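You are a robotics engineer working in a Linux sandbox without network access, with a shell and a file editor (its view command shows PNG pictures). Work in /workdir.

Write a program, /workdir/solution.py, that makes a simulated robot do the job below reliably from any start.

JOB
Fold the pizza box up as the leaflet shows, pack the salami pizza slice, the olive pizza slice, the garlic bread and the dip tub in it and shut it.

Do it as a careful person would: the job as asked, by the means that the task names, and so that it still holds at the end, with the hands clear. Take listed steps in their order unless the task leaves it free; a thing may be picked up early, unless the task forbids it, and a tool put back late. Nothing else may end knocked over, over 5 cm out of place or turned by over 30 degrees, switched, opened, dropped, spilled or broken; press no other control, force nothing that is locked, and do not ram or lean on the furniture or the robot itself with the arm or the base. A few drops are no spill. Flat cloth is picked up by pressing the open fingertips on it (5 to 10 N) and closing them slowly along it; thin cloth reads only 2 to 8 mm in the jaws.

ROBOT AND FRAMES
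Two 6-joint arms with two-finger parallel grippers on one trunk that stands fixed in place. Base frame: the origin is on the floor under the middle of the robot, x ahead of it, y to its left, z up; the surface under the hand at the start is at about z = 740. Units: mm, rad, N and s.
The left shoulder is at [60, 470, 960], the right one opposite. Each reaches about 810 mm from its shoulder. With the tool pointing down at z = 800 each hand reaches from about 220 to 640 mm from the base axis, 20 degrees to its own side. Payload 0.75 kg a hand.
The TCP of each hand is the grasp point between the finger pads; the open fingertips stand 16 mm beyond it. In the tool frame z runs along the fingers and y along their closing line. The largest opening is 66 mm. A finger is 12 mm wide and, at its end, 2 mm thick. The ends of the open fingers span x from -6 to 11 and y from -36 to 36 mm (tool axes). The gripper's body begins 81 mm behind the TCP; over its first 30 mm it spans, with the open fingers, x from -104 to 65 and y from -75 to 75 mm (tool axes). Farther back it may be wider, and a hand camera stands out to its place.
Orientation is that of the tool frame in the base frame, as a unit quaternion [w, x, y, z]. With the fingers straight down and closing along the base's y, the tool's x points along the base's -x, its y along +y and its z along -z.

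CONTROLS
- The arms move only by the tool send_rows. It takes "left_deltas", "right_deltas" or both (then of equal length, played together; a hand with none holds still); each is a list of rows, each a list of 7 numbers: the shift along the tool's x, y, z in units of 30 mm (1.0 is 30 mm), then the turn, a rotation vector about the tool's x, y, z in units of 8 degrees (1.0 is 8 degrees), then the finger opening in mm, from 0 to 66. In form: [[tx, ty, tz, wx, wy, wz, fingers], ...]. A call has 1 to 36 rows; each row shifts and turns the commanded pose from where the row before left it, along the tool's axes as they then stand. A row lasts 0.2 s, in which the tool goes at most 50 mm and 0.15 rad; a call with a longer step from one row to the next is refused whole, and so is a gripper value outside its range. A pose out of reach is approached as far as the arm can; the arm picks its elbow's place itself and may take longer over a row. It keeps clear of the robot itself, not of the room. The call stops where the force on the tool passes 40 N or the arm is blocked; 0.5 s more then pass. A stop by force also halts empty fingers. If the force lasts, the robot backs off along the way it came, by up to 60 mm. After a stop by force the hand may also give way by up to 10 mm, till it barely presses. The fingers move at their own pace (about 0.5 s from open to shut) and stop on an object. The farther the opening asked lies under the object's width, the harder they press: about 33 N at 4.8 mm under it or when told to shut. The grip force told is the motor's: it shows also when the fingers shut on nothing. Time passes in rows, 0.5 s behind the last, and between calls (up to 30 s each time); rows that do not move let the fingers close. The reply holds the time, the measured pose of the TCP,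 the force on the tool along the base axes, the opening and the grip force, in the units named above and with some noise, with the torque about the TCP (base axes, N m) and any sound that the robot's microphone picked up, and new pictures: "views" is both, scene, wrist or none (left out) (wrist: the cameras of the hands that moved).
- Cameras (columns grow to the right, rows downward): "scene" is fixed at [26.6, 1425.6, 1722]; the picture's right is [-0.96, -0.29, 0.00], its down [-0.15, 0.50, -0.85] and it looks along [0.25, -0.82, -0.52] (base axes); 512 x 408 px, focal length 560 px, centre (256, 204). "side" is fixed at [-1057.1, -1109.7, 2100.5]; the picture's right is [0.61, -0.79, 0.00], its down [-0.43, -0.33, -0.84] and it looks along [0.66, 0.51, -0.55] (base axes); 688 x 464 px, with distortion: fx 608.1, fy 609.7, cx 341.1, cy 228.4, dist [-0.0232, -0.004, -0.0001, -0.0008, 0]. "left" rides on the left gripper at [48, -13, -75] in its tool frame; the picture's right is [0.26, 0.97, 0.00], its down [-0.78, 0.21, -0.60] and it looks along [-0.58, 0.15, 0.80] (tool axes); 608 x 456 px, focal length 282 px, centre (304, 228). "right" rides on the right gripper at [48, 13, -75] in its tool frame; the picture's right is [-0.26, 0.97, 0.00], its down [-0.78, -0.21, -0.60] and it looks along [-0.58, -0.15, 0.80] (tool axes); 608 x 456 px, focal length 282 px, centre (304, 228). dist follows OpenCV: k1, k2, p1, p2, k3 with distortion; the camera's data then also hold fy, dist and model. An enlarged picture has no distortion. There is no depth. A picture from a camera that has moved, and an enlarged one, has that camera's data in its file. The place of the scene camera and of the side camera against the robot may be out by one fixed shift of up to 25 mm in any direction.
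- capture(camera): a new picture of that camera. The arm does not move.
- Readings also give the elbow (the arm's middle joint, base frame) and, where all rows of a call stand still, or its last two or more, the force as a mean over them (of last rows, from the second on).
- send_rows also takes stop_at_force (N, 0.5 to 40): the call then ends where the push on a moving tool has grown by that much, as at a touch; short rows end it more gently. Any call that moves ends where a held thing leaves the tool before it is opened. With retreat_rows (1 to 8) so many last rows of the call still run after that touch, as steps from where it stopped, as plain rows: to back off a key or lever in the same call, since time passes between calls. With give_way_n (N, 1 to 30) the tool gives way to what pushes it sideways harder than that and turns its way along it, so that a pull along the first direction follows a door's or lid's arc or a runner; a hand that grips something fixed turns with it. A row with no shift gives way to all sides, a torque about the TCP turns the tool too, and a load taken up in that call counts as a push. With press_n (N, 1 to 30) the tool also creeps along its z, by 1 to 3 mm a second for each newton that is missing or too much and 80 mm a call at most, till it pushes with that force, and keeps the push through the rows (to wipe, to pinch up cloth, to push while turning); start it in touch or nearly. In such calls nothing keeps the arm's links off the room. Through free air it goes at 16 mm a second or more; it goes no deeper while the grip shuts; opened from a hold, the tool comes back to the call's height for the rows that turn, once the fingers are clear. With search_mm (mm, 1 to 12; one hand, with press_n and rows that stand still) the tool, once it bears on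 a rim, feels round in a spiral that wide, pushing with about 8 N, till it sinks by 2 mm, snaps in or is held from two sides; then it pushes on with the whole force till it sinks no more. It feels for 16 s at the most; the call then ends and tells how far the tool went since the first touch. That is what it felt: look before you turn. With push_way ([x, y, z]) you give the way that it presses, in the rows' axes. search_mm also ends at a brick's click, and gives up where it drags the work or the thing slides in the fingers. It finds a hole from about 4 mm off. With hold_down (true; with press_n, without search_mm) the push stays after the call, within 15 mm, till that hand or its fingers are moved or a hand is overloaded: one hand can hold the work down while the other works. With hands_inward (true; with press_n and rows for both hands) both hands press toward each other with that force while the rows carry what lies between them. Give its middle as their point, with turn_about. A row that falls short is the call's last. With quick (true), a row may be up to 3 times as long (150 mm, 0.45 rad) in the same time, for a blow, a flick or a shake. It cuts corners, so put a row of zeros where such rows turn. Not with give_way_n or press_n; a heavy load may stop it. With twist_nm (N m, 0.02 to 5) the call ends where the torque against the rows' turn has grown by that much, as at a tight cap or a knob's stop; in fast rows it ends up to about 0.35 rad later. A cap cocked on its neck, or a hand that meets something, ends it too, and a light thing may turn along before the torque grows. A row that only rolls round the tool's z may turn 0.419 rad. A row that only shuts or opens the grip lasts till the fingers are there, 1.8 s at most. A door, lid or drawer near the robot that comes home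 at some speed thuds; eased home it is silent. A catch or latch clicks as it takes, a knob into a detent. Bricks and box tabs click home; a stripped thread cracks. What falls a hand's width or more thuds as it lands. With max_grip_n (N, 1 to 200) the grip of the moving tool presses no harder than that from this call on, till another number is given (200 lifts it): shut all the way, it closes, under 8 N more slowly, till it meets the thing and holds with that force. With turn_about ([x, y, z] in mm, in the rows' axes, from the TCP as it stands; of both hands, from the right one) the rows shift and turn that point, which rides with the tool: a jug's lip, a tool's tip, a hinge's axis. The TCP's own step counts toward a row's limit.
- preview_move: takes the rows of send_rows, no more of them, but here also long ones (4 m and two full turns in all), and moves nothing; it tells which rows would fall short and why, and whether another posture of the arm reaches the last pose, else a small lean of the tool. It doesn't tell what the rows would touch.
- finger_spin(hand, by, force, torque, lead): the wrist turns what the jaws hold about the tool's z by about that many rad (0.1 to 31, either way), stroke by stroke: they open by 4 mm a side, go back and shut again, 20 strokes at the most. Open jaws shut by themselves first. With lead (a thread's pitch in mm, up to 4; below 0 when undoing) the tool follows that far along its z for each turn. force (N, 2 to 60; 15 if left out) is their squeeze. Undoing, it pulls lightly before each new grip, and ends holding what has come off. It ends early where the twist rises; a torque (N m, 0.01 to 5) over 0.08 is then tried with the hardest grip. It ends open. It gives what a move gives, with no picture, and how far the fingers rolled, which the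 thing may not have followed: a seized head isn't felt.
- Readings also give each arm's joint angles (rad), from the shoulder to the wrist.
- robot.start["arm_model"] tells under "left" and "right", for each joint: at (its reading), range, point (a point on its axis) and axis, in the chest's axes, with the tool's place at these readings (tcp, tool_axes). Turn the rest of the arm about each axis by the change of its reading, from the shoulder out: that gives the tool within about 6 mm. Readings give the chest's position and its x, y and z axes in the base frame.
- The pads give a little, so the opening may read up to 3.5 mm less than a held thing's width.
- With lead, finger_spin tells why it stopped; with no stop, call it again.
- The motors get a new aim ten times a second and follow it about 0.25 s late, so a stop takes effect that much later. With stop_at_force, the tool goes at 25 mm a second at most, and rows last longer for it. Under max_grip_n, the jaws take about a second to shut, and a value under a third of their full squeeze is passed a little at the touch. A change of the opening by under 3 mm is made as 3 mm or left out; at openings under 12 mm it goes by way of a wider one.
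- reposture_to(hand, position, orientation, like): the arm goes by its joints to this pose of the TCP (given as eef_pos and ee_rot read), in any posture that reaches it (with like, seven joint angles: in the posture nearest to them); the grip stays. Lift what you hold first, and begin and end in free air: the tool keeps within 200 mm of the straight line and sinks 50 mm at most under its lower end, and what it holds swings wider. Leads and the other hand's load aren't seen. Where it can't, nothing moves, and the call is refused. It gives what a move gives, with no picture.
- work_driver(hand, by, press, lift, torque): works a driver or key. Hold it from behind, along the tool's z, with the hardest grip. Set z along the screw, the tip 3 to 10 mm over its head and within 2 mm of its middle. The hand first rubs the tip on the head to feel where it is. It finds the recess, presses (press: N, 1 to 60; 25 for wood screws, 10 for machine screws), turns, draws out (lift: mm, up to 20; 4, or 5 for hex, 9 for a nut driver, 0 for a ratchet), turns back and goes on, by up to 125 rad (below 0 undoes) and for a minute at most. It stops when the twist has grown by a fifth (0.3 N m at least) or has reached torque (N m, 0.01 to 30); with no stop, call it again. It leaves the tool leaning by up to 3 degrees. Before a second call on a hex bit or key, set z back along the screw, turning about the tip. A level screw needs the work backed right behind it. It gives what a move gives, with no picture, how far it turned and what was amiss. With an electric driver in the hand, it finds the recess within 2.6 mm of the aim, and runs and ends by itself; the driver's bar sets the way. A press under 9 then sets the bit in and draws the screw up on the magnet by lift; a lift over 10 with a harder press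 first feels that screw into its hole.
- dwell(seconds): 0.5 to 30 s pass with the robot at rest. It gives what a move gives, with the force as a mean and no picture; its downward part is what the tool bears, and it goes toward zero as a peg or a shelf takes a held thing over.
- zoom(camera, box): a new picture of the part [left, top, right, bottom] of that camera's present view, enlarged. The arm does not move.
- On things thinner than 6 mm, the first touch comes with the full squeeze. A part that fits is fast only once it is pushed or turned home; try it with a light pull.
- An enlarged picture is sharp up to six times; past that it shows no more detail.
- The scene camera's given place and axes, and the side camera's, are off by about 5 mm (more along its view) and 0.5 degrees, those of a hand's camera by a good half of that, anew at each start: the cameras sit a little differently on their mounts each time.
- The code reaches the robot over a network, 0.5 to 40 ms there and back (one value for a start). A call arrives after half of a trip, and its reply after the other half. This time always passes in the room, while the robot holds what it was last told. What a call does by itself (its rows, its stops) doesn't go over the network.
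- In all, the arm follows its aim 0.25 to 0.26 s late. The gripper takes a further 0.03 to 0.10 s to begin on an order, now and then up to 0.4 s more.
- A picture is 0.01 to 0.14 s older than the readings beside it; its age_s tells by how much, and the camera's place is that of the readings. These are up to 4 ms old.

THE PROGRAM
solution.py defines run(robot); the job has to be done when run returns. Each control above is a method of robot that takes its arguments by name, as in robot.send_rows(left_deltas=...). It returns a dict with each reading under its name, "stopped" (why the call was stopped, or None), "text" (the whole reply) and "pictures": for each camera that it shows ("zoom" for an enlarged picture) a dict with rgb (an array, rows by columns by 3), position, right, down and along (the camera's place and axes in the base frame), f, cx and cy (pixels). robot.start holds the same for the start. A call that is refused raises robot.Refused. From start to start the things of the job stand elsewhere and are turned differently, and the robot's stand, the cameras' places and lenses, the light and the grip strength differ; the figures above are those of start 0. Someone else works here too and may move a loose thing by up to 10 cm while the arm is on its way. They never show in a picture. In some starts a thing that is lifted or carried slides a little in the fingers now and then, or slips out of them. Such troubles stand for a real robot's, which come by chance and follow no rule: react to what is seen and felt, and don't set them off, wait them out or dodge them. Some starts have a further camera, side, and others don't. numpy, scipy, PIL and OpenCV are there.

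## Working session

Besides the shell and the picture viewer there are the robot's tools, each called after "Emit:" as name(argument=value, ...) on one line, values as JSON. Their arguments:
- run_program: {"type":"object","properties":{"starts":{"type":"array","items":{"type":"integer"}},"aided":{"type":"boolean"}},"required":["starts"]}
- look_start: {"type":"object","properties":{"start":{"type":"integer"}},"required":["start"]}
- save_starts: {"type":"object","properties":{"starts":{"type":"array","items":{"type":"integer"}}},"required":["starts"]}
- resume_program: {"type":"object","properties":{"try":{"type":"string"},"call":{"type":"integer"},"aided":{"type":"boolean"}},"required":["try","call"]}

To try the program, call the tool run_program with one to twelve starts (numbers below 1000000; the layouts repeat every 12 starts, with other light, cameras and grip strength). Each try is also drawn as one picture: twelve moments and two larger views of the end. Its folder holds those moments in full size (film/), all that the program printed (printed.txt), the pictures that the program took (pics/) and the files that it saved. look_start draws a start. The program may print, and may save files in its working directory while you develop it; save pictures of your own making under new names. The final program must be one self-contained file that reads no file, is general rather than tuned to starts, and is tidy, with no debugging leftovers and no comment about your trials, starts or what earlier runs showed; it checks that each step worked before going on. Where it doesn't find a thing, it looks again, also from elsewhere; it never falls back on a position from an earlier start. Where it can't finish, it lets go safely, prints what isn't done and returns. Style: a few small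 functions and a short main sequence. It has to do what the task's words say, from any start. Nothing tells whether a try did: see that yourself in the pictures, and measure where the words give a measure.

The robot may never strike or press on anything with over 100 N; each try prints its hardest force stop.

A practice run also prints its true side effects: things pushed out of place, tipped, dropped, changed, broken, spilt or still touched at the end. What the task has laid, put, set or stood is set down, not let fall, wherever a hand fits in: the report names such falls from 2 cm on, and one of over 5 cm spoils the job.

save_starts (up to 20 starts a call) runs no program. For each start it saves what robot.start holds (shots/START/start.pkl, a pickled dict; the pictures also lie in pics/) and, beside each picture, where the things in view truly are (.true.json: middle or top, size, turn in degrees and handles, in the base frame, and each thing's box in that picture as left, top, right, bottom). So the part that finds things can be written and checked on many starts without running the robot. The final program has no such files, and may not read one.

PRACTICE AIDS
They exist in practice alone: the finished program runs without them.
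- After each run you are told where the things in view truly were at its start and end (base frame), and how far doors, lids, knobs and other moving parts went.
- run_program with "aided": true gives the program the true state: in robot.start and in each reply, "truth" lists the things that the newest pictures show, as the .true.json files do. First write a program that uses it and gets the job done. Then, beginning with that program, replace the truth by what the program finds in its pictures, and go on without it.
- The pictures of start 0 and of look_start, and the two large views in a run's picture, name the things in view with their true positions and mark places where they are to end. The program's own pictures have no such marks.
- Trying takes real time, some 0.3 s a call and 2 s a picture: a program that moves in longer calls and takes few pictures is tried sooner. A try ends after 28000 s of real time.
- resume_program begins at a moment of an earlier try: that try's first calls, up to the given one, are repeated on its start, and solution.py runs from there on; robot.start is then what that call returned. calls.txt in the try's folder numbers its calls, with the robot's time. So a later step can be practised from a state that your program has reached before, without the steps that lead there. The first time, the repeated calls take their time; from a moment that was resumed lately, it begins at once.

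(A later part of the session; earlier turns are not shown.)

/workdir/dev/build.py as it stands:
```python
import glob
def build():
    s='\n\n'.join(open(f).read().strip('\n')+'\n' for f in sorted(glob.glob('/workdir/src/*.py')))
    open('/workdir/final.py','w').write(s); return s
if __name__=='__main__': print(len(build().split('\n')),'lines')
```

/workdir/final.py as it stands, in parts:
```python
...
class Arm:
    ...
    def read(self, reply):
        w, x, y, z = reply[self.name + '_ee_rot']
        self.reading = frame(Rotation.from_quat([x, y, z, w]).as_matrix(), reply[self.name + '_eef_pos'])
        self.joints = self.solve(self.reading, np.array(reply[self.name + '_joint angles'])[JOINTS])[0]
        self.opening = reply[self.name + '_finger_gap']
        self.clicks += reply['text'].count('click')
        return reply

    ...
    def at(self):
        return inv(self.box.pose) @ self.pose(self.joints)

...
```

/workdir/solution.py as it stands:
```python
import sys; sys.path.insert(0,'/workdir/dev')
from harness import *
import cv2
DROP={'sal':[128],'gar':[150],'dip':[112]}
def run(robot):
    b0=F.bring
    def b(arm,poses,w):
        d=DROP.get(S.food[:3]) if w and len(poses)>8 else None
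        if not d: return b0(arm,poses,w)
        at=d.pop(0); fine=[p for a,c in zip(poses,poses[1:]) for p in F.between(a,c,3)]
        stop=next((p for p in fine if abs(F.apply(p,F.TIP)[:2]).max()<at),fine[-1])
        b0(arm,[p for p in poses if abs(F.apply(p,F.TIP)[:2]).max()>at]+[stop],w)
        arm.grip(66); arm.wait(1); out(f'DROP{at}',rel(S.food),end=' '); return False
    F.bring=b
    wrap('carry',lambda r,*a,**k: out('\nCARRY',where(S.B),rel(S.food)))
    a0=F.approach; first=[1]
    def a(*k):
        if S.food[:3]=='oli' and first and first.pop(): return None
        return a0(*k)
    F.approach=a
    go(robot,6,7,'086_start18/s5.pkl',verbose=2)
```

```bash
cd /workdir; cat src/d_arm.py src/e_look.py src/h_steps.py
```

```text
# ---------------------------------------------------------------- the arms

JOINTS = [0, 1, 3, 4, 5, 6]
SLACK = np.radians([.17, .95, .48, .14, .3, .23])       # by how much friction holds each joint back
NUDGE = np.radians(.3)                                  # how much more a joint that sticks is sent each time
PLAY = np.array([.05, .05, .4, .1, .1, .15])


class Arm:
    """One arm and its camera.  It takes and tells poses in the box's frame."""

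    def __init__(self, robot, name, box):
        model, chest = robot.start['arm_model'][name], np.array(robot.start['chest position'])
        self.robot, self.name, self.box = robot, name, box
        self.zero, self.limits = np.array(model['at'])[JOINTS], np.array(model['range'])[JOINTS].T
        self.pivots, self.axes = np.array(model['point'])[JOINTS] + chest, unit(np.array(model['axis'])[JOINTS])
        self.home = frame(Rotation.from_matrix(np.transpose(model['tool_axes'])).as_matrix(), model['tcp'] + chest)
        self.errors = np.zeros(18)      # of the joints' readings, the arm's base and the camera's mount
        self.gap, self.clicks = OPEN, 0
        self.read(robot.start)
        self.mount = inv(self.reading) @ camera_frame(robot.start['pictures'][name])
        self.start_afresh()

    def read(self, reply):
        w, x, y, z = reply[self.name + '_ee_rot']
        self.reading = frame(Rotation.from_quat([x, y, z, w]).as_matrix(), reply[self.name + '_eef_pos'])
        self.joints = self.solve(self.reading, np.array(reply[self.name + '_joint angles'])[JOINTS])[0]
        self.opening = reply[self.name + '_finger_gap']
        self.clicks += reply['text'].count('click')
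        return reply

    def start_afresh(self):
        self.aimed, self.sent, self.lag, self.target = self.joints, self.joints, np.zeros(6), self.pose(self.joints)

    def chain(self, joints):
        """The tool's pose at these joint readings, and how it moves with each of them."""
        T, pivots, axes = np.eye(4), [], []
        turns = Rotation.from_rotvec(self.axes * (joints - self.zero)[:, None]).as_matrix()
        for R, pivot, axis in zip(turns, self.pivots, self.axes):
            pivots.append(apply(T, pivot))
            axes.append(T[:3, :3] @ axis)
            T = T @ frame(R, pivot - R @ pivot)
        T = T @ self.home
        return T, np.c_[np.cross(axes, T[:3, 3] - pivots), 200 * np.array(axes)].T

    def solve(self, T, joints):
        """The joint readings for a tool pose, found from a guess, and how far they fall short."""
        for _ in range(40):
            now, J = self.chain(joints)
            miss = np.r_[T[:3, 3] - now[:3, 3], 200 * np.radians(rotation_vector(T @ inv(now)))]
            if norm(miss) < .02:
                break
            step = np.linalg.solve(J.T @ J + 4 * np.eye(6), J.T @ miss)
            joints = np.clip(joints + step * min(1, .4 / abs(step).max()), *self.limits)
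        return joints, norm(miss)

    def base(self):
        return shift(*self.pivots[1]) @ nudge(self.errors[6:12]) @ shift(*-self.pivots[1])

    def pose(self, joints):
        """Where the tool truly is, in the robot's frame."""
        return self.base() @ self.chain(joints + np.radians(self.errors[:6]))[0]

    def camera(self, joints):
        return self.pose(joints) @ nudge(self.errors[12:]) @ self.mount

    def reach(self, pose, guess):
        offsets = np.radians(self.errors[:6])
        joints, miss = self.solve(inv(self.base()) @ self.box.pose @ pose, guess + offsets)
        return joints - offsets, miss

    def posture(self, pose):
        """The joints for a pose, elbow up and wrist down, and how far they fall short."""
        x, y, _ = apply(self.box.pose @ pose, TIP) - self.pivots[1]
        waist = np.arctan2(y, x) * self.axes[0, 2]
        found = [self.reach(pose, np.array([waist, .3, 1.4, 0, 1.3, roll])) for roll in (0, -2, 2)]
        return min(found, key=lambda f: f[1] + .1 * abs(f[0][3]) + .01 * abs(f[0][5]))

    def manages(self, poses, joints):
        """Whether the arm can follow these poses from a posture, with some play left in each joint."""
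        for pose in poses:
            joints, miss = self.reach(pose, joints)
            if miss > .5 or (np.minimum(joints - self.limits[0], self.limits[1] - joints) < PLAY).any():
                return False
        return True

    @property
    def aim(self):
        return inv(self.box.pose) @ self.target

    @property
    def at(self):
        return inv(self.box.pose) @ self.pose(self.joints)

    def rows(self, path, pressing):
        """Rows for send_rows; each joint is sent ahead by its slack, on the side that it is moving to."""
        rows, last = [], self.chain(self.sent)[0]
        for pose, self.gap in path:
            joints = self.reach(pose, self.aimed)[0]
            if not pressing:
                self.lag = np.clip(self.lag + (joints - self.aimed) / np.radians(.12), -1, 1)
            self.aimed, self.sent, self.target = joints, joints + SLACK * self.lag, self.box.pose @ pose
            for step in between(last, self.chain(self.sent)[0], 44, 8):
                rows.append([*(six(inv(last) @ step) / np.repeat([30, 8], 3)).tolist(), float(self.gap)])
                last = step
        return rows

    def follow(self, path, **options):
        """Plays a list of (pose, opening) and tells whether the arm got through it."""
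        rows = self.rows(path, 'press_n' in options)
        for k in range(0, len(rows), 36):
            reply = self.read(self.robot.send_rows(**{self.name + '_deltas': rows[k:k + 36]}, **options))
            if reply['stopped'] or 'out of reach' in reply['text']:
                self.start_afresh()
                return False
        return True

    def press(self, path, force, way=-Z, **options):
        return self.follow(path, press_n=force, push_way=(unit(way) @ self.aim[:3, :3]).tolist(), **options)

    def grip(self, gap, force=200):
        return self.follow([(self.aim, gap)] * 2, max_grip_n=force)

    def glide(self, poses, gap):
        """Follows poses through free air, where the readings tell what the motors were last sent."""
        before = self.joints
        if not self.follow([(pose, self.gap if gap is None else gap) for pose in poses]):
            return False
        moved = (abs(self.lag) > .99) & (abs(self.joints - before) > np.radians(.3))
        stuck = self.sent - np.clip(self.sent, self.joints - SLACK, self.joints + SLACK)
        self.sent = np.where(moved, self.joints + SLACK * self.lag, self.sent - np.clip(stuck, -NUDGE, NUDGE))
        self.aimed = self.joints
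        self.lag = np.clip((self.sent - self.joints) / SLACK, -1, 1)
        return True

    def move(self, pose, gap=None, within=8):
        """Goes straight to a pose, and tells whether the fingertips came that near to it."""
        for _ in range(3):
            self.glide(between(self.aim, pose), gap)
            if norm(apply(self.at, TIP) - apply(pose, TIP)) < within:
                return True
        return False

    def rise(self, height=90, gap=None):
        lift = height - apply(self.aim, TIP)[2]
        if lift > 10:
            self.move(shift(z=lift) @ self.aim, gap, within=15)

    def travel(self, pose, gap=None):
        """Goes to a pose, the fingertips on a straight line and the wrist turning as its joints allow."""
        goal, end = self.posture(pose)[0], apply(pose, TIP)
        for _ in range(3):
            start, path = apply(self.aim, TIP), []
            for t in ramp(0, 1, int(max(norm(end - start) / 30, norm(goal - self.aimed) / .12)) + 1):
                R = (inv(self.box.pose) @ self.pose(self.aimed + t * (goal - self.aimed)))[:3, :3]
                path.append(frame(R, start + t * (end - start) - R @ TIP))
            if self.glide(path, gap):
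                return

    def wait(self, seconds):
        self.read(self.robot.dwell(seconds=seconds))

    def look(self):
        return View(self.robot.capture(camera=self.name)['pictures'][self.name], self.camera(self.joints))
# ---------------------------------------------------------------- knowing where the box and the hands are

ERROR_SPREAD = np.array([1, .4, .4, 2, 2, 3, 4, 4, 3, .2, .2, .2, .4, .4, .4, .3, .3, .3])
ANY_ANGLE = (0, 15, 30, 45, 60, 75, 90, 105)


def camera_place(view, mount):
    """Where the camera sits on the hand, from the sharp corners of the two open fingertips in its picture."""
    rays, corners = [], [(7, OPEN / 2, 16), (7, -OPEN / 2, 16)]
    for corner in corners:
        edges = corner + np.array([(0, 0, 0), (-10, 0, 0), (3, 4 * np.sign(corner[1]), -10)])
        tip, *beside = view.project(apply(inv(mount), edges))
        window = tip + np.stack(np.meshgrid(*[np.arange(-28, 28, .25)] * 2), -1)
        red = view.sample(view.rgb[..., 0], window)
        _, patches = cv2.connectedComponents(np.uint8(red < np.percentile(red, (5, 80)) @ (.55, .45)))
        finger = window[patches == np.bincount(patches[patches > 0]).argmax()]
        pixel = finger[(finger @ unit(tip - beside).sum(0)).argmax()]
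        rays.append(mount[:3, :3] @ unit([*(pixel - view.centre), view.f]))
    across = [np.eye(3) - np.outer(ray, ray) for ray in rays]
    return np.linalg.solve(sum(across), sum(A @ corner for A, corner in zip(across, corners)))


def calibrate(arm, sightings):
    """Finds the errors of the arm's readings, and the box's place, that best explain several sightings of it."""
    data, guess = [], arm.box.pose
    for joints, view, fit in sightings:
        seen = inv(view.camera) @ fit.box
        wobble = np.array([six(inv(seen) @ nudge(d) @ seen) for d in np.diag([.4, .4, .4, .1, .1, .1])])
        data.append((joints, seen, np.linalg.cholesky(inv(inv(fit.weight + np.eye(6) / 100) + wobble.T @ wobble))))

    def misfit(x):
        arm.errors, arm.box.pose = x[:18] * ERROR_SPREAD, guess @ shift(*x[18:20]) @ turn(Z, x[20])
        return np.concatenate([x[:18]] + [six(inv(arm.camera(q) @ seen) @ arm.box.pose) @ W for q, seen, W in data])

    misfit(least_squares(misfit, np.r_[arm.errors / ERROR_SPREAD, 0, 0, 0], loss='soft_l1', f_scale=3).x)
    arm.target = arm.pose(arm.aimed)


def laid_flat(pose):
    return on_table(*pose[:2, 3], np.degrees(np.arctan2(pose[1, 0], pose[0, 0])))


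def visit(arm, x, y, height, heading, lean=(0, 0)):
    """Takes the open hand to a place over the table, in the robot's frame, with its camera facing `heading`."""
    pose = tool((x, y, TABLE + height), (*lean, -1), np.array([-sin(heading), cos(heading), 0]))
    arm.rise(min(height, 110))
    arm.travel(inv(arm.box.pose) @ pose, OPEN)


def survey(arm, views, enough, reach=80, swing=10):
    """Visits places to look at the flat blank from, till `enough` of them have shown it."""
    sightings, places = [], []
    for place in views:
        visit(arm, *place)
        view = arm.look()
        fit = locate(view, arm.box.pose, [arm.box.angles], reach, swing, sure=False)
        if fit:
            places.append(camera_place(view, arm.mount))
            sightings.append((arm.joints, view, fit))
            arm.box.pose, arm.mount[:3, 3] = laid_flat(fit.box), np.median(places, 0)
            calibrate(arm, sightings)
        if len(sightings) == enough:
            return
    if len(sightings) < enough / 2:
        raise NotDone('the blank was not found')


def sight(arm, options=({},), reach=40, swing=8):
    """Looks for the box near where it was, notes its pose and the creases that were in doubt, and tells if it could."""
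    box = arm.box
    fit = locate(arm.look(), laid_flat(box.pose), [box.angles | option for option in options], reach, swing)
    if fit:
        box.pose = fit.box
        box.angles |= {crease: fit.angles[crease] for crease in options[0]}
    return fit is not None


def find_box(arm, options=({},)):
    """Looks for the box from high up, from one place after another."""
    x, y = arm.box.pose[:2, 3]
    views = {'right': [(x - 90, y - 60, 260, 0), (x - 40, y - 160, 240, 50), (x - 90, y - 20, 200, -50)],
             'left': [(x - 30, max(y + 200, 40), 220, -90), (x - 80, max(y + 160, 40), 260, -40)]}
    for (reach, swing), view in product(((130, 30), (230, 60)), views[arm.name]):
        visit(arm, *view)
        if sight(arm, options, reach, swing):
            return
    raise NotDone('the box was lost from sight')


def hover(arm, pose, options=({},), reach=40, swing=8):
    """Takes the hand to a pose over the box and makes sure of the box from there, if need be from higher up."""
    for again in (False, True, True):
        arm.rise(min(apply(pose, TIP)[2], 80))
        arm.travel(pose, OPEN)
        if not sight(arm, options, reach, swing):
            if again:
                return
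            find_box(arm, options)
        if norm(apply(arm.aim, TIP) - apply(pose, TIP)) < 30:
            return
    arm.travel(pose)
# ---------------------------------------------------------------- the job

OVER_FRONT = tool((0, -130, 170), -Z, -X)      # from here the left hand sees into the box


def park(arm):
    visit(arm, 370, 330 if arm.name == 'left' else -440, 260, 0)


def lay_out(left, right):
    survey(right, [(290, y, 310, 0) for y in (-190, -60, -330)], 1, 260, 60)
    drag(right, 465, -170)
    survey(right, [(300, -130, 190, 0), (400, -110, 130, 80), (380, -380, 140, -80), (430, -230, 150, 10, (-.3, 0)),
                   (380, -150, 120, -70, (0, .5)), (330, -300, 150, 60, (.3, -.3))], 6)
    park(right)
    survey(left, [(330, 30, 220, -60), (340, 40, 130, -100), (370, 20, 130, -10, (0, -.6)),
                  (340, 0, 120, -90, (.2, -.6)), (300, -10, 170, -10)], 5)
    park(left)


def fold_sides(left, right):
    fold(right, FAR_SIDE, 85, lambda: drag(right, 465, -170))
    fold(right, NEAR_SIDE, 85, lambda: carry(right, 406, -160, FAR_HOLD))


def fold_ears(left, right):
    for u, place, x in ((1, (398, -160), -50), (-1, (362, -180), 30)):
        carry(right, *place)
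        pin(left, x, -190, (0, .9, -1), X, 12)
        for v in (1, -1):
            turn_ear(right, u, v)
        left.rise(120)
    park(left)


def fold_front(left, right):
    fold(right, WALL_TOP, 24, lambda: carry(right, 365, -178))
    carry(right, 385, -75)
    pin(right, 0, 0, (0, -.8, -1), -Y, 14)
    rolled = roll_over(left)
    park(right)
    if not (rolled and click_home(left)):
        raise NotDone('the tabs of the front wall did not click in')
    left.box.angles |= {'front': 89.5, 'wall top': 80, 'inner wall': 100, 'near front ear': 90, 'far front ear': 90,
                        'near side': 89, 'far side': 89}
    park(left)


def fold_lid(left, right):
    fold(right, NEAR_WING, 84, lambda: carry(right, 402, 10))
    fold(right, FAR_WING, 84, lambda: carry(right, 400, 10))
    fold(right, LID_FLAP, 80, lambda: carry(right, 395, -5), most=162)
    carry(right, 385, 25)
    right.travel(leaning(LID_FLAP, -40, 130, 0))
    pin(left, -20, 10, (0, .8, -1), X, 14)
    sweep(right, LID_FLAP)


def raise_back(left, right):
    lift_back(right)
    park(left)
    carry(right, 345, 30)
    park(right)


def pack_food(left, right):
    """Lays the foods in the box; where one can't be got at, the box is slid aside and the others come first."""
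    lying, order = {}, list(FOODS)
    lookouts, stands = cycle(LOOKOUTS), cycle([(325, -20), (350, 30)])
    for _ in range(15):
        hover(left, OVER_FRONT)
        notice(left, lying, *left.box.pose[:2, 3], 150)
        waiting = [food for food in order if not is_packed(left.box, lying, food)]
        if not waiting:
            return
        food = waiting[0]
        way = approach(left, lying, food, lookouts)
        if way:
            put_in(left, lying, food, way)
        else:
            lying.pop(food.name, None)
            order.sort(key=lambda other: other is food)
            carry(left, *next(stands), FRONT_HOLD)
    raise NotDone('this could not be laid in the box: ' + ', '.join(food.name for food in waiting))


def shut_lid(left, right):
    angles = left.box.angles
    for _ in range(4):
        slope = angles['back'] + angles['lid'] - 6
        hover(left, OVER_FRONT)
        slope = (swing_lid if slope < 110 else tuck_lid)(left, right, slope)
        left.move(left.aim @ shift(z=-50))
        left.move(shift(0, -110, 60) @ left.aim)
        if push_lid(right, slope, 181):
            right.press([(right.aim, 0)] * 5, 8)
            right.wait(3)
        right.rise(230)
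        park(left)
        right.wait(10)
        hover(right, tool((90, 40, 220), -Z, -Y), [lid_angles(slope) for slope in (60, 100, 130, 160, 180)])
        if angles['back'] + angles['lid'] > 175:
            park(right)
            return
    raise NotDone('the lid does not stay shut')


STEPS = [('laying the blank out', lay_out), ('folding the sides up', fold_sides), ('turning the ears in', fold_ears),
         ('rolling the front wall', fold_front), ('folding up the flaps of the lid', fold_lid),
         ('raising the back wall', raise_back), ('packing the food', pack_food), ('shutting the lid', shut_lid)]


def run(robot):
    box = SimpleNamespace(pose=on_table(400, -130), angles=dict.fromkeys(PANELS, 0.))
    left, right = Arm(robot, 'left', box), Arm(robot, 'right', box)
    for k, (_, step) in enumerate(STEPS):
        try:
            step(left, right)
        except (NotDone, robot.Refused) as reason:
            for arm in (left, right):
                arm.start_afresh()
                arm.grip(min(arm.opening + 20, OPEN))
                arm.rise(150)
            print(f'Stopped because {reason}. Not done:', ', '.join(name for name, _ in STEPS[k:]))
            return
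```

```bash
cd /workdir; cat src/f_fold.py
```

```text
# ---------------------------------------------------------------- handling the card

Flap = namedtuple('Flap', 'crease edge width way seen_from')


def flap(crease, x, y, outward, width, way, seen_from=-25):
    """A flap, worked at the point (x, y) of its crease, with the tool's y pointing out (1) or in (-1).

    While it is low, its slope shows best from `seen_from` mm outside the crease.
    """
    return Flap(crease, shift(x, y, CARD) @ turn(Z, outward), width, way, seen_from)


FAR_SIDE = flap('far side', -96.5, 0, 180, 48.3, -1)
NEAR_SIDE = flap('near side', 96.5, 0, 0, 48.3, 1)
FRONT = flap('front', 0, -101.7, -90, 47.9, 1)
WALL_TOP = flap('wall top', 0, -149.6, -90, 54.4, 1)
NEAR_WING = flap('near wing', 91.7, 225, 0, 40.7, 1, 60)
FAR_WING = flap('far wing', -91.7, 250, 180, 40.7, -1, 70)
LID_FLAP = flap('lid flap', 0, 343, 90, 40.5, -1)
NEAR_HOLD, FAR_HOLD, FRONT_HOLD = tool((99, 20, 26), -Z, X), tool((-99, 20, 26), -Z, X), tool((20, -98, 27), -Z, -Y)


def leaning(flap, x, z, tilt, gap=0):
    """The tool's pose with its inner fingertip at (x, z) from the crease, the fingers pointing out by `tilt`."""
    along = (sin(tilt), 0, -cos(tilt))
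    return flap.edge @ tool((x, 0, z), along, flap.way * X, at=TIP - flap.way * gap / 2 * Y)


def bring(arm, poses, width):
    """Takes the shut hand along these poses, going on after a stop as long as it holds something this wide."""
    for _ in range(6):
        nearest = np.argmin([norm(pose[:3, 3] - arm.at[:3, 3]) for pose in poses])
        if arm.glide(poses[nearest:], 0):
            return arm.opening >= width - 1
        arm.follow([(arm.aim, 0)] * 12)         # time for empty fingers to shut
        if arm.opening < width - 1:
            break
    return False


def drag(arm, x, y):
    """Drags the flat blank under two fingertips till its far side lies at (x, y) and faces clear of the arm's line."""
    for _ in range(8):
        pose = arm.box.pose
        askew = six(inv(on_table(0, 0, 172)) @ pose)[5]
        goal = pose @ turn(Z, -max(askew, 0))
        goal[:2, 3] += (x, y) - (goal @ FAR_SIDE.edge)[:2, 3]
        ways = {v: (apply(inv(pose) @ goal, v * Y) - v * Y) * (1, 1, 0) for v in (20, 300)}
        v = 20 if norm(ways[20]) > 30 else 300 if askew > 8 else None
        if v is None:
            return
        start = tool((0, v, CARD), -Z, X)
        arm.travel(shift(z=90) @ start, 40)
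        arm.move(shift(z=12) @ start)
        arm.press([(start, 40)] * 4, 5)
        arm.press([(pose, 40) for pose in between(start, shift(*ways[v] * 1.15) @ start, 10)], 5)
        arm.box.pose = pose @ (shift(*ways[v]) if v == 20 else turn(Z, -np.degrees(ways[v][0] / v)))
        hover(arm, shift(z=150) @ start, reach=80, swing=16)
    raise NotDone('the blank could not be dragged into place')


def carry(arm, x, y, hold=NEAR_HOLD):
    """Slides the box to (x, y) by one of its walls, and turns it square to the robot."""
    goal = on_table(x, y)
    for _ in range(3):
        off = six(inv(goal) @ arm.box.pose)
        if norm(off[:2]) < 15 and abs(off[5]) < 4:
            return
        hover(arm, shift(-hold[0, 3] / 4, 0, 120) @ hold)
        arm.move(shift(z=35) @ hold, 40)
        arm.move(hold, within=3)
        arm.grip(0, 20)
        if arm.opening > .8:
            arm.follow([(pose, 0) for pose in between(hold, inv(arm.box.pose) @ goal @ hold, 12, 3)])
            arm.box.pose = laid_flat(arm.pose(arm.joints) @ inv(hold))
        arm.grip(40)
        arm.rise()
    if norm((goal - arm.box.pose)[:2, 3]) > 30:
        raise NotDone('the box could not be slid into place')


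def pin(arm, x, y, along, closing, force):
    """Holds the card down at (x, y) with the shut fingers till the hand is next moved."""
    hover(arm, tool((x, y, 110), along, closing))
    arm.move(tool((x, y, 12), along, closing), 0)
    for _ in range(3):
        if arm.press([(tool((x, y, CARD), along, closing), 0)] * 5, force, hold_down=True):
            return
    raise NotDone('the box could not be held down')


def level(arm, flap, pose, tilt, down):
    """Rocks the pressing hand till one fingertip bears on the card and the other on the table; gives that tilt."""
    def feel():
        arm.press([(pose(tilt), OPEN)] * 2, 15, down)
        inner, outer = apply(arm.pose(arm.joints), TIP + np.outer((-1, 1), flap.way * OPEN / 2 * Y))[:, 2]
        heights.append(outer)
        return inner - outer

    heights = []
    step = feel()
    while tilt < 3 and (step > CARD or heights[-1] < min(heights[-4:]) + .4):
        tilt += .7
        step = feel()
    table = min(heights[-4:])
    while tilt > -8 and step < CARD + .2 and heights[-1] > table + .25:
        tilt -= .6
        step = feel()
    return tilt


def wedge(arm, flap, skim):
    """Raises a low flap: one fingertip pins the card behind the crease while the other lifts the flap's edge.

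    The outer fingertip comes up to that edge `skim` mm over the table.
    """
    angle = arm.box.angles[flap.crease]
    flat, behind = angle < 6, OPEN - flap.width * cos(angle)
    tilt, x = (-6, -behind - 2) if flat else (0, -behind + 2)
    keep = min(6, OPEN - 9 - flap.width)
    shoulder = apply(inv(arm.box.pose @ flap.edge), arm.pivots[1])
    down = flap.edge[:3, :3] @ (.35 * min(unit(shoulder[:2])[0], 0), 0, -1)     # a pressing arm tends to stretch

    def pose(x, z, tilt):
        return leaning(flap, x, z + max(0, -OPEN * sin(tilt) - CARD), tilt, OPEN)

    def least_gap(tilt):
        """The opening that keeps the inner fingertip out of the crease."""
        lift = max(0, flap.width * sin(angle) - 6) + keep * sin(max(tilt, 0))
        return np.sqrt(flap.width ** 2 - lift ** 2) + keep * cos(tilt)

    arm.move(pose(5 - behind, 55, tilt), OPEN)
    arm.move(pose(5 - behind, 7, tilt), within=1.5)
    arm.follow([(pose(5 - behind, z, tilt), OPEN) for z in ramp(7, skim, 3)]
               + [(pose(u, skim, tilt), OPEN) for u in ramp(5 - behind, x, 3)])
    bears = all(arm.press([(pose(x, 1, tilt), OPEN)] * 2, force, down) for force in (4, 8, 12, 15))
    if bears and flat:
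        tilt = level(arm, flap, lambda t: pose(x, 1, t), tilt, down)
    if bears and arm.press([(pose(x, 1, tilt), least_gap(0))] * 3, 15, down, max_grip_n=9):
        tilts = np.r_[ramp(tilt, 10, 8), ramp(10, 22 if flat else 30, 8)]
        gaps = [max(least_gap(t), flat * (arm.opening - 3 - (k + 1) // 3 * 3)) for k, t in enumerate(tilts)]
        path = [(pose(x - min(10, 2 * k + 2), 1, t), gaps[k]) for k, t in enumerate(tilts)]
        way = flap.edge[:3, :3] @ (-.2, 0, -1)
        if all(arm.press(part, 15, way, max_grip_n=14 if flat else 9) for part in (path[:8], path[8:])):
            arm.wait(3)
    tilt = np.degrees(np.arcsin(arm.aim[:3, 2] @ flap.edge[:3, 0]))
    arm.follow([(pose(-behind - 12, 12, tilt), OPEN)] * 2, max_grip_n=200)
    arm.move(pose(-behind, 75, tilt / 2))


def overbend(arm, flap, most):
    """Pinches a steep flap near its edge and bends it far past upright, so that it springs back to upright."""
    angle = arm.box.angles[flap.crease]
    low = max(7, flap.width * sin(angle) - 15)
    x = (flap.width * cos(angle) + low * cos(angle) / sin(angle)) / 2
    radius = flap.width * (1 - sin(angle)) + low
    lean = np.degrees(np.arctan((99 + radius) / 75)) - 4

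    def pose(bend, radius=radius):
        return leaning(flap, x + radius * cos(bend), radius * sin(bend) - CARD / 2, min(bend - 90, lean))

    arm.move(pose(90, 70), 56)
    arm.move(pose(90, low), within=2)
    arm.follow([(pose(90, z), 0) for z in (low, low, *ramp(low, radius, 5))], max_grip_n=15)
    if arm.opening > .8:
        if arm.follow([(pose(bend), 0) for bend in (90, *ramp(90, most, 17))], max_grip_n=200):
            arm.wait(4)
        reached = 90 + np.degrees(np.arcsin(arm.aim[:3, 2] @ flap.edge[:3, 0]))
        arm.follow([(pose(bend), 0) for bend in ramp(reached, 90, 12)])
    arm.grip(36)
    arm.rise()


def fold(arm, flap, goal, put_back, most=156):
    """Works on a flap till it rests at `goal` degrees or more; `put_back` returns the box to where this is done."""
    def look():
        last = arm.box.angles[flap.crease]
        options = [{flap.crease: angle} for angle in ANY_ANGLE if angle > last - 25]
        hover(arm, leaning(flap, flap.seen_from if last < 50 else -25, 100, 0), options)
        arm.box.angles[flap.crease] = min(arm.box.angles[flap.crease], 88)
        return arm.box.angles[flap.crease]

    put_back()
    place, skims = arm.box.pose @ flap.edge, cycle((1, -1, 0))
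    for _ in range(30):
        angle = look()
        if angle >= goal:
            return
        if norm((arm.box.pose @ flap.edge - place)[:2, 3]) > 30:
            put_back()
            hover(arm, leaning(flap, -25, 100, 0))
        if angle < 54:
            wedge(arm, flap, next(skims) if angle < 6 else 1)
        else:
            overbend(arm, flap, most)
            goal -= 3 * (angle > 70)        # a flap that has been bent over twice gains little more
    raise NotDone(f'the {flap.crease} does not stay up')


def turn_ear(arm, u, v):
    """Pinches the ear at the corner (u, v) of the box and rolls it far inward, so that it springs back to square."""
    ear = f"{'near' if u > 0 else 'far'} {'back' if v > 0 else 'front'} ear"

    def pose(bend, z=22):
        outward = np.array([u * cos(bend), v * sin(bend), 0])
        return tool((u * (96.5 - 38 * sin(bend)), v * (98.2 + 38 * cos(bend)), z), -Z, -v * outward)

    for angles in [(-5,)] + 4 * [(-5, 25, 55)]:
        hover(arm, pose(0, 100), options=[{ear: angle} for angle in angles])
        angle = arm.box.angles[ear]
        arm.move(shift(2 * u) @ pose(angle, 60), 30)
        arm.move(shift(2 * u) @ pose(angle), within=2)
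        arm.grip(0)
        rolled = arm.opening > .8 and arm.follow([(pose(bend), 0) for bend in ramp(angle, 150, 22)])
        if rolled:
            arm.wait(4)
            rolled = arm.opening > .8
            arm.follow([(pose(bend), 0) for bend in ramp(150, 90, 9)])
        arm.grip(24)
        arm.rise()
        if rolled:
            arm.box.angles[ear] = 86
            return
    raise NotDone(f'the {ear} could not be turned in')


def roll_over(arm):
    """Gets a fingertip under the inner wall and pushes it up, over the ears and down into the box."""
    way = np.array([(112, 11, 35, 0), (93, 11, 35, 0), (84, 20, 35, 0), (72, 32, 35, 0), (59, 44, 35, 0),
                    (45, 56, 30, 25), (31, 64, 25, 50), (5, 70, 20, 50), (-12, 69, 18, 50), (-24, 65, 15, 50),
                    (-31, 56, 12, 50), (-33, 46, 10, 50), (-32, 38, 7, 42), (-29, 31, 5, 36), (-20, 21, 0, 24),
                    (-9, 16, 0, 12)], float)    # fingertip from the front crease, lean of the fingers, opening
    hover(arm, leaning(FRONT, 90, 110, -20))
    arm.move(leaning(FRONT, 115, 55, -35), 0)
    arm.move(leaning(FRONT, 112, 11, -35), within=2)
    steps = np.concatenate([ramp(a, b, int(norm((b - a)[:2]) / 7) + 2) for a, b in zip(way, way[1:])])
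    return arm.follow([(leaning(FRONT, x, z, -lean, gap), gap) for x, z, lean, gap in steps]) and arm.grip(0)


def click_home(arm):
    """Squeezes the doubled wall low down and rocks it till both tabs have clicked into the floor."""
    def pose(x, z, tilt=0):
        return leaning(FRONT, x, z, tilt)

    arm.clicks = 0
    for low in (5, 3, 7, 4):
        arm.follow([(pose(-11, 16), 26)] * 2 + [(pose(-11, z), 26) for z in ramp(16, low, 4)])
        arm.follow([(pose(-8, low + 1), 0)] * 3)
        for tilt in (-8, 4, -8, 4, -8, 4, 0):
            arm.follow([(p, 0) for p in between(arm.aim, pose(-5, low + 1, tilt), degrees=2.5)])
        if arm.clicks >= 2:
            break
    arm.grip(30)
    arm.rise()
    return arm.clicks >= 2


def sweep(arm, flap):
    """Wipes an upright flap over flat with one fingertip, so that it springs back to lean inward."""
    def pose(bend):
        return leaning(flap, 30 * cos(bend) + 3.5 * sin(bend), 30 * sin(bend) - 3.5 * cos(bend) - CARD / 2, 0)

    for _ in range(3):
        hover(arm, leaning(flap, -40, 100, 0), options=[{flap.crease: angle} for angle in (70, 85, 100)])
        if arm.box.angles[flap.crease] > 96:
            return
        arm.move(shift(z=45) @ pose(60), 0)
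        arm.move(pose(60), within=3)
        if arm.follow([(pose(bend), 0) for bend in ramp(60, 176, 19)]):
            arm.wait(4)
            arm.follow([(pose(bend), 0) for bend in ramp(176, 80, 8)])
        arm.rise()
    raise NotDone(f'the {flap.crease} does not lean inward')


def lift_back(arm):
    """Swings the back wall and the lid up by the near wing, and lets them sink back to rest."""
    def pose(bend, z=18):
        tilt = min(.55 * bend, 35)
        return tool(apply(turn(X, bend, (0, 101.7, CARD / 2)), (93.5, 250, z)), (0, sin(tilt), -cos(tilt)), X)

    for _ in range(3):
        hover(arm, shift(-25) @ pose(0, 100))
        arm.move(pose(0, 60), 30)
        arm.move(pose(0), within=3)
        arm.grip(0, 15)
        lifted = arm.opening > .8 and arm.follow([(pose(bend), 0) for bend in ramp(0, 91, 24)])
        if lifted:
            arm.wait(4)
            arm.follow([(pose(bend), 0) for bend in ramp(91, 50, 9)])
        arm.grip(30)
        arm.move(arm.aim @ shift(z=-60))
        arm.rise(200)
        hover(arm, tool((-30, 290, 220), -Z, X), options=[{'back': angle} for angle in (0, 15, 30, 45)])
        if arm.box.angles['back'] > 15:
            return
    raise NotDone('the back wall could not be raised')


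def lid_angles(slope):
    back = min(.87 * slope, 91)
    return {'back': back, 'lid': slope - back}


def lid_pose(slope):
    """The pose in which the shut fingers bear on the outside of the lid, near its end, when it has this slope."""
    lid, tilt = panel_frames(dict.fromkeys(PANELS, 0) | lid_angles(slope))['lid'], np.interp(slope, (90, 180), (15, 40))
    point = apply(lid, (0, 344.5, 0)) + (0, 2, -18) if slope < 90 else apply(lid, (0, 326.5, -2))
    return tool(point, (0, -sin(tilt), -cos(tilt)), -Y)


def get_behind_lid(arm, slope):
    start = lid_pose(slope) @ shift(y=-25)
    _, y, z = apply(start, TIP)
    arm.rise(min(z + 110, 290))
    hover(arm, tool((0, y, min(z + 130, 290)), -Z, X))
    arm.travel(shift(z=50) @ start, 0)
    arm.move(start, within=3)


def push_lid(arm, start, end):
    return bring(arm, [lid_pose(slope) for slope in ramp(start, end, int(abs(end - start) / 3) + 1)], 0)


def swing_lid(left, right, slope):
    """Pushes the open lid past upright while the other hand holds the box; gives the slope that it is left at."""
    left.travel(shift(z=55) @ FRONT_HOLD, 34)
    left.move(FRONT_HOLD, within=2)
    left.grip(0)
    get_behind_lid(right, slope)
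    push_lid(right, slope, 120)
    left.grip(44)
    left.move(turn(X, 20, apply(left.aim, TIP)) @ left.aim)     # upright, the rising hand would catch the flap
    return 120


def tuck_lid(left, right, slope):
    """Lowers the lid while the other hand pushes its flap in behind the front wall; gives the slope that it is left at."""
    ready = tool((0, -116, 66), (0, 1.7, -1), -X)
    left.travel(shift(0, -30, 30) @ ready, 0)
    left.move(ready, within=2)
    get_behind_lid(right, slope)
    push_lid(right, slope, 162)
    left.move(shift(y=30) @ left.aim, within=2)
    push_lid(right, 162, 171)
    return 171
```

```bash
cd /workdir; cat src/g_food.py
```

```text
# ---------------------------------------------------------------- the food

Food = namedtuple('Food', 'name top width outline marks tint holds run_up')
Plan = namedtuple('Plan', 'start end entry grip')
LOOKOUTS = [(460, 320, 230, 0), (440, 200, 240, 90), (290, 300, 240, 0), (440, 400, 220, -90), (370, 130, 220, -90),
            (300, 130, 220, 0), (450, 160, 200, -30)]
CORNERS = [(40, -38), (-40, -38), (40, 42), (-40, 42)]


def oval(a, b, x=0, y=0):
    return np.array([(x + a * cos(t), y + b * sin(t), 0) for t in range(0, 360, 10)])


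def soft(value, no, yes):
    return np.clip((value - no) / (yes - no), 0, 1)


def hue(r, g, b):
    """Near 0 for yellow and near 1 for red, whatever the camera's saturation."""
    return np.log(r / g) / np.maximum(np.log(r / b), .3)


def red(r, g, b):
    return soft(hue(r, g, b), .5, .72)


def black(r, g, b):
    return soft(r / cv2.dilate(r, np.ones((13, 13))), .85, .6) * soft(cv2.blur(np.log(r / b), (13, 13)), .15, .3)


def pale(r, g, b):
    return soft(hue(r, g, b), .36, .26) * soft(np.log(r / b), .16, .26)


def green(r, g, b):
    return soft(np.log(g / r), .1, .3)


# A food's frame lies under its middle, and it is known by marks of one tint on its top.  A hold is the middle and
# the heading of the closing line.  A slice is too wide at its crust and slips from a grip on both straight sides,
# so the open fingers take a run-up along one side and the crust, which are more nearly parallel, till they jam.
SLICE = np.array([(0, -42, 0)] + [(82 * sin(t), 82 * cos(t) - 42, 0) for t in range(-28, 29, 7)])
SLICE_HOLDS = [(-1.5, 15.5, 132), (1.5, 15.5, -132)]
SALAMI = [oval(9.5, 9.5, x, y) for x, y in ((-11, 8), (15.5, 10), (1, -14))]
OLIVES = [oval(5.3, 5.3, x, y) for x, y in ((-17.5, 10), (-1, 13), (16, 11.5), (-7, -4), (8, -2.5), (0, -19.5))]
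FOODS = [Food('salami pizza slice', 15, 58, SLICE, SALAMI, red, SLICE_HOLDS, 15),
         Food('olive pizza slice', 16.5, 58, SLICE, OLIVES, black, SLICE_HOLDS, 15),
         Food('garlic bread', 19, 42, oval(39, 23), [oval(36, 20.5)], pale, [(0, 0, 90), (0, 0, 270)], 0),
         Food('dip tub', 21.5, 42, oval(23, 23), [oval(23, 23)], green, [(0, 0, a) for a in range(0, 360, 30)], 0)]


def stencil(food, yaw):
    """Weights, one to the mm, that give the share of tint on a food's marks less the share just around them."""
    marks = [np.int32((apply(turn(Z, yaw), mark)[:, :2] + 45) * 16) + 6 for mark in food.marks]
    on = cv2.resize(cv2.fillPoly(np.zeros((364, 364), 'f4'), marks, 1, shift=2), (91, 91), interpolation=cv2.INTER_AREA)
    around = cv2.dilate(on, cv2.getStructuringElement(cv2.MORPH_ELLIPSE, (9, 9))) - on
    return on / on.sum() - around / around.sum()


def ground_under(view, food, pose):
    """The height of what a food lies on: the board, or else the table or the box's floor."""
    radius = norm(food.outline, axis=1).max() + 6
    ring = view.sample(view.tone, view.project(apply(inv(view.camera) @ pose, oval(radius, radius)))[None])
    on_board = pose[1, 3] > BOARD_EDGE and (ring > 0).sum() > .3 * (ring < 0).sum()
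    return BOARD if on_board else TABLE + CARD / 2


def spot(view, food, x, y, reach):
    """The food's pose in the robot's frame if the picture shows it within `reach` of (x, y), else None."""
    def match(ground, yaws):
        steps = np.arange(-reach - 45, reach + 46)
        plane = np.dstack([*np.meshgrid(x + steps, y + steps), np.full((len(steps),) * 2, ground)])
        pixels = view.project(apply(inv(view.camera), plane + food.top * Z))
        tint = food.tint(*cv2.split(view.sample(view.rgb, pixels) + 1e-3))
        found = [(cv2.minMaxLoc(cv2.matchTemplate(tint, stencil(food, yaw), cv2.TM_CCORR)), yaw) for yaw in yaws]
        (_, score, _, (column, row)), yaw = max(found, key=lambda f: f[0][1])
        return score, yaw, shift(*plane[row + 45, column + 45]) @ turn(Z, yaw)

    _, yaw, pose = match(BOARD, range(0, 360, 10))
    score, _, pose = match(ground_under(view, food, pose), range(yaw - 6, yaw + 7))
    return pose if score > .55 else None


def notice(arm, lying, x, y, reach):
    """Takes a picture and notes in `lying` the pose of each food that it shows within `reach` of (x, y)."""
    view = arm.look()
    for food in FOODS:
        pose = spot(view, food, x, y, reach)
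        if pose is not None:
            lying[food.name] = pose


def inspect(arm, lying, food, pose):
    """Looks at a food and its neighbours from a pose, and tells whether it lies where it was thought to."""
    arm.travel(pose, OPEN)
    expected = lying.pop(food.name)
    notice(arm, lying, *expected[:2, 3], 110)
    return food.name in lying and norm((lying[food.name] - expected)[:2, 3]) < 15


def grips(food, outward):
    """The tool's poses before and at each grip on a food, the surest first; the arm stretches `outward`."""
    found = []
    for (x, y, line), way, pitch, roll in product(food.holds, (X, -X), range(-30, 31, 6), (0, 4, -4, 8, -8)):
        hold, hand = shift(x, y) @ turn(Z, line), turn(X, pitch) @ turn(Y, roll) @ tool((0, 0, 0), -Z, way, (2, 0, 10))
        heights = apply(hand, list(product((-6, 6), (-food.width / 2, food.width / 2), TIP[2:])))[:, 2]
        entry, grip = (hold @ shift(0, -back, 3.5 - heights.min()) @ hand for back in (food.run_up, 0))
        too_high = max(np.ptp(heights) + 9 - food.top, 0)
        found.append((abs(pitch - 2) + 2 * abs(roll) + 6 * too_high + 2 * grip[:3, 0] @ outward, entry, grip))
    return [poses for _, *poses in sorted(found, key=lambda f: f[0])]


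def keep_off(points, outlines):
    return all(cv2.pointPolygonTest(np.float32(outline[:, :2]), point[:2].tolist(), True) < -1
               for outline in outlines for point in points)


def has_room(poses, gap, outlines):
    """Whether at these poses the fingers keep off the box's walls and off the foods with these outlines."""
    fingers = [(x, side * (gap / 2 + 2 + depth / 3), TIP[2] - depth) for depth in range(0, 80, 5)
               for x in (-3 - .38 * depth, 2, 7 + .33 * depth) for side in (-1, 1)]
    fingers = np.concatenate([apply(pose, fingers) for pose in poses])
    at_wall = abs(abs(fingers[fingers[:, 2] < 55, :2]).max(1) - 99) < 11
    return not at_wall.any() and keep_off(fingers[fingers[:, 2] < fingers[:, 2].min() + 17], outlines)


def places(food, outlines):
    """Poses for a food in the free corners of the box, those first that leave most room around it."""
    for x, y in CORNERS:
        found = []
        for yaw in range(0, 360, 15):
            outline = apply(turn(Z, yaw), food.outline)
            middle = (x, y, CARD) - (outline.min(0) + outline.max(0)) / 2
            room = min(norm(outline + middle, axis=1).min(), 15) - np.ptp(outline, axis=0).max()
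            if keep_off([middle, *(outline + middle)], outlines):
                found.append((room, shift(*middle) @ turn(Z, yaw)))
        yield from (pose for _, pose in sorted(found, key=lambda f: -f[0]))


def way_in(start, end):
    """A food's poses on its way into the box: low over the board, higher only at the walls."""
    return [shift(z=np.interp(abs(pose[:2, 3]).max(), (160, 205), (76, 42)) - pose[2, 3]) @ pose
            for pose in (start, *between(start, end, 15))]


def needs_turn(arm, pose):
    return norm(rotation_vector(inv(arm.aim) @ pose)) > 20


def plan(arm, lying, food, close):
    """The food's pose, a free place for it in the box, and the entry and grip with which the arm can lay it there.

    A hand that is `close` over the food keeps its heading if it can.
    """
    poses = {name: inv(arm.box.pose) @ pose for name, pose in lying.items()}
    others = [apply(poses[other.name], other.outline) for other in FOODS if other is not food and other.name in poses]
    start, ends = poses[food.name], list(places(food, others))
    hands = grips(food, -unit(apply(inv(lying[food.name]), arm.pivots[1]) * (1, 1, 0)))
    for hand in sorted(hands, key=lambda hand: close and needs_turn(arm, start @ hand[0])):
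        high = shift(z=70) @ start @ hand[0]
        joints, miss = arm.posture(high)
        if miss < .5 and has_room(start @ hand, OPEN, others) and arm.manages([high, *start @ hand], joints):
            for end in ends:
                way = [pose @ hand[1] for pose in (*way_in(start, end), end)]
                if has_room(end @ hand, min(food.width + 14, OPEN), others) and arm.manages(way, joints):
                    return Plan(start, end, *hand)


def take(arm, entry, grip, least):
    """Closes softly on a food and lifts it a little; tells whether it stays in the fingers, at least this wide."""
    arm.travel(shift(z=30) @ entry)
    arm.move(shift(z=22) @ entry, within=1.5)
    arm.glide(between(arm.aim, entry, 6), OPEN)
    arm.move(entry, within=2)
    if norm(apply(arm.at, TIP) - apply(entry, TIP)) > 5:
        return False
    grip = shift(*(grip - entry)[:3, 3] / 3) @ grip
    arm.glide(between(entry, grip, 4), OPEN)
    arm.move(grip, within=2)
    arm.grip(0, 4)
    arm.wait(2)
    if least < arm.opening and bring(arm, [shift(z=z) @ grip for z in (0, 5, 10, 15)], least):
        arm.wait(1)
        if least < arm.opening < OPEN - 3:
            return True
        arm.move(grip, arm.opening, within=2)
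    return False


def approach(arm, lying, food, lookouts):
    """Finds a food and comes down over it, looking again on the way; gives the plan for it, or None if there is none."""
    for _ in range(12):
        if food.name not in lying:
            visit(arm, *next(lookouts))
            notice(arm, lying, 470, 210, 290)
            continue
        arm.rise(85)
        for height, close in ((75, False), (35, True), (0, True)):
            way = plan(arm, lying, food, close)
            if way is None:
                return None
            pose = shift(z=height) @ way.start @ way.entry
            if close and needs_turn(arm, pose) or height and not inspect(arm, lying, food, pose):
                break
        else:
            return way


def put_in(arm, lying, food, way):
    """One try at laying a food in the box.  If it has slid in the fingers, they keep higher so as not to land on it."""
    start, end, entry, grip = way
    firm, loose = food.width - 9, 8
    held = take(arm, start @ entry, start @ grip, firm)
    held = held and bring(arm, [pose @ grip for pose in way_in(start, end)], loose)
    for pose, least in ((shift(z=22) @ end @ grip, loose), (shift(z=1) @ end @ grip, firm)):
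        held = held and arm.opening > least and bring(arm, between(arm.aim, pose), least)
        if held:
            arm.move(pose, within=2)
    lying[food.name] = arm.pose(arm.joints) @ inv(grip)
    arm.grip(min(max(arm.opening, food.width) + 14, OPEN))
    arm.move(arm.aim @ inv(grip) @ entry)
    arm.rise(75)
    inspect(arm, lying, food, shift(z=10) @ arm.aim)


def is_packed(box, lying, food):
    if food.name not in lying:
        return False
    return abs(apply(shift(y=-2) @ inv(box.pose) @ lying[food.name], food.outline)[:, :2]).max() < 88
```

```bash
cd /workdir; python3 - <<'E'
import re
p='src/f_fold.py'; s=open(p).read()
s=s.replace('"""Lowers the lid while the other hand pushes its flap in behind the front wall; gives the slope that it is left at."""','"""Lowers the lid while the other hand pushes its flap in behind the front wall; gives the lid\'s slope then."""')
s=s.replace('"""Pushes the open lid past upright while the other hand holds the box; gives the slope that it is left at."""','"""Pushes the open lid past upright while the other hand holds the box; gives the lid\'s slope then."""')
open(p,'w').write(s)
p='src/g_food.py'; s=open(p).read()
s=s.replace('"""Finds a food and comes down over it, looking again on the way; gives the plan for it, or None if there is none."""','"""Finds a food and comes down over it, looking again on the way; gives the plan for it, or None without one."""')
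s=s.replace('''        else:
            return way


def put_in''','''        else:
            return way
    return None


def put_in''')
open(p,'w').write(s)
E
python3 dev/build.py && cp final.py solution.py && awk 'length>120 {print FILENAME": "FNR": "length}' solution.py; python3 -c "import solution"; python3 -m pyflakes solution.py 2>&1 | head; cp solution.py tmp/final_095.py
```

```text
1310 lines
python3.13: No module named pyflakes
```

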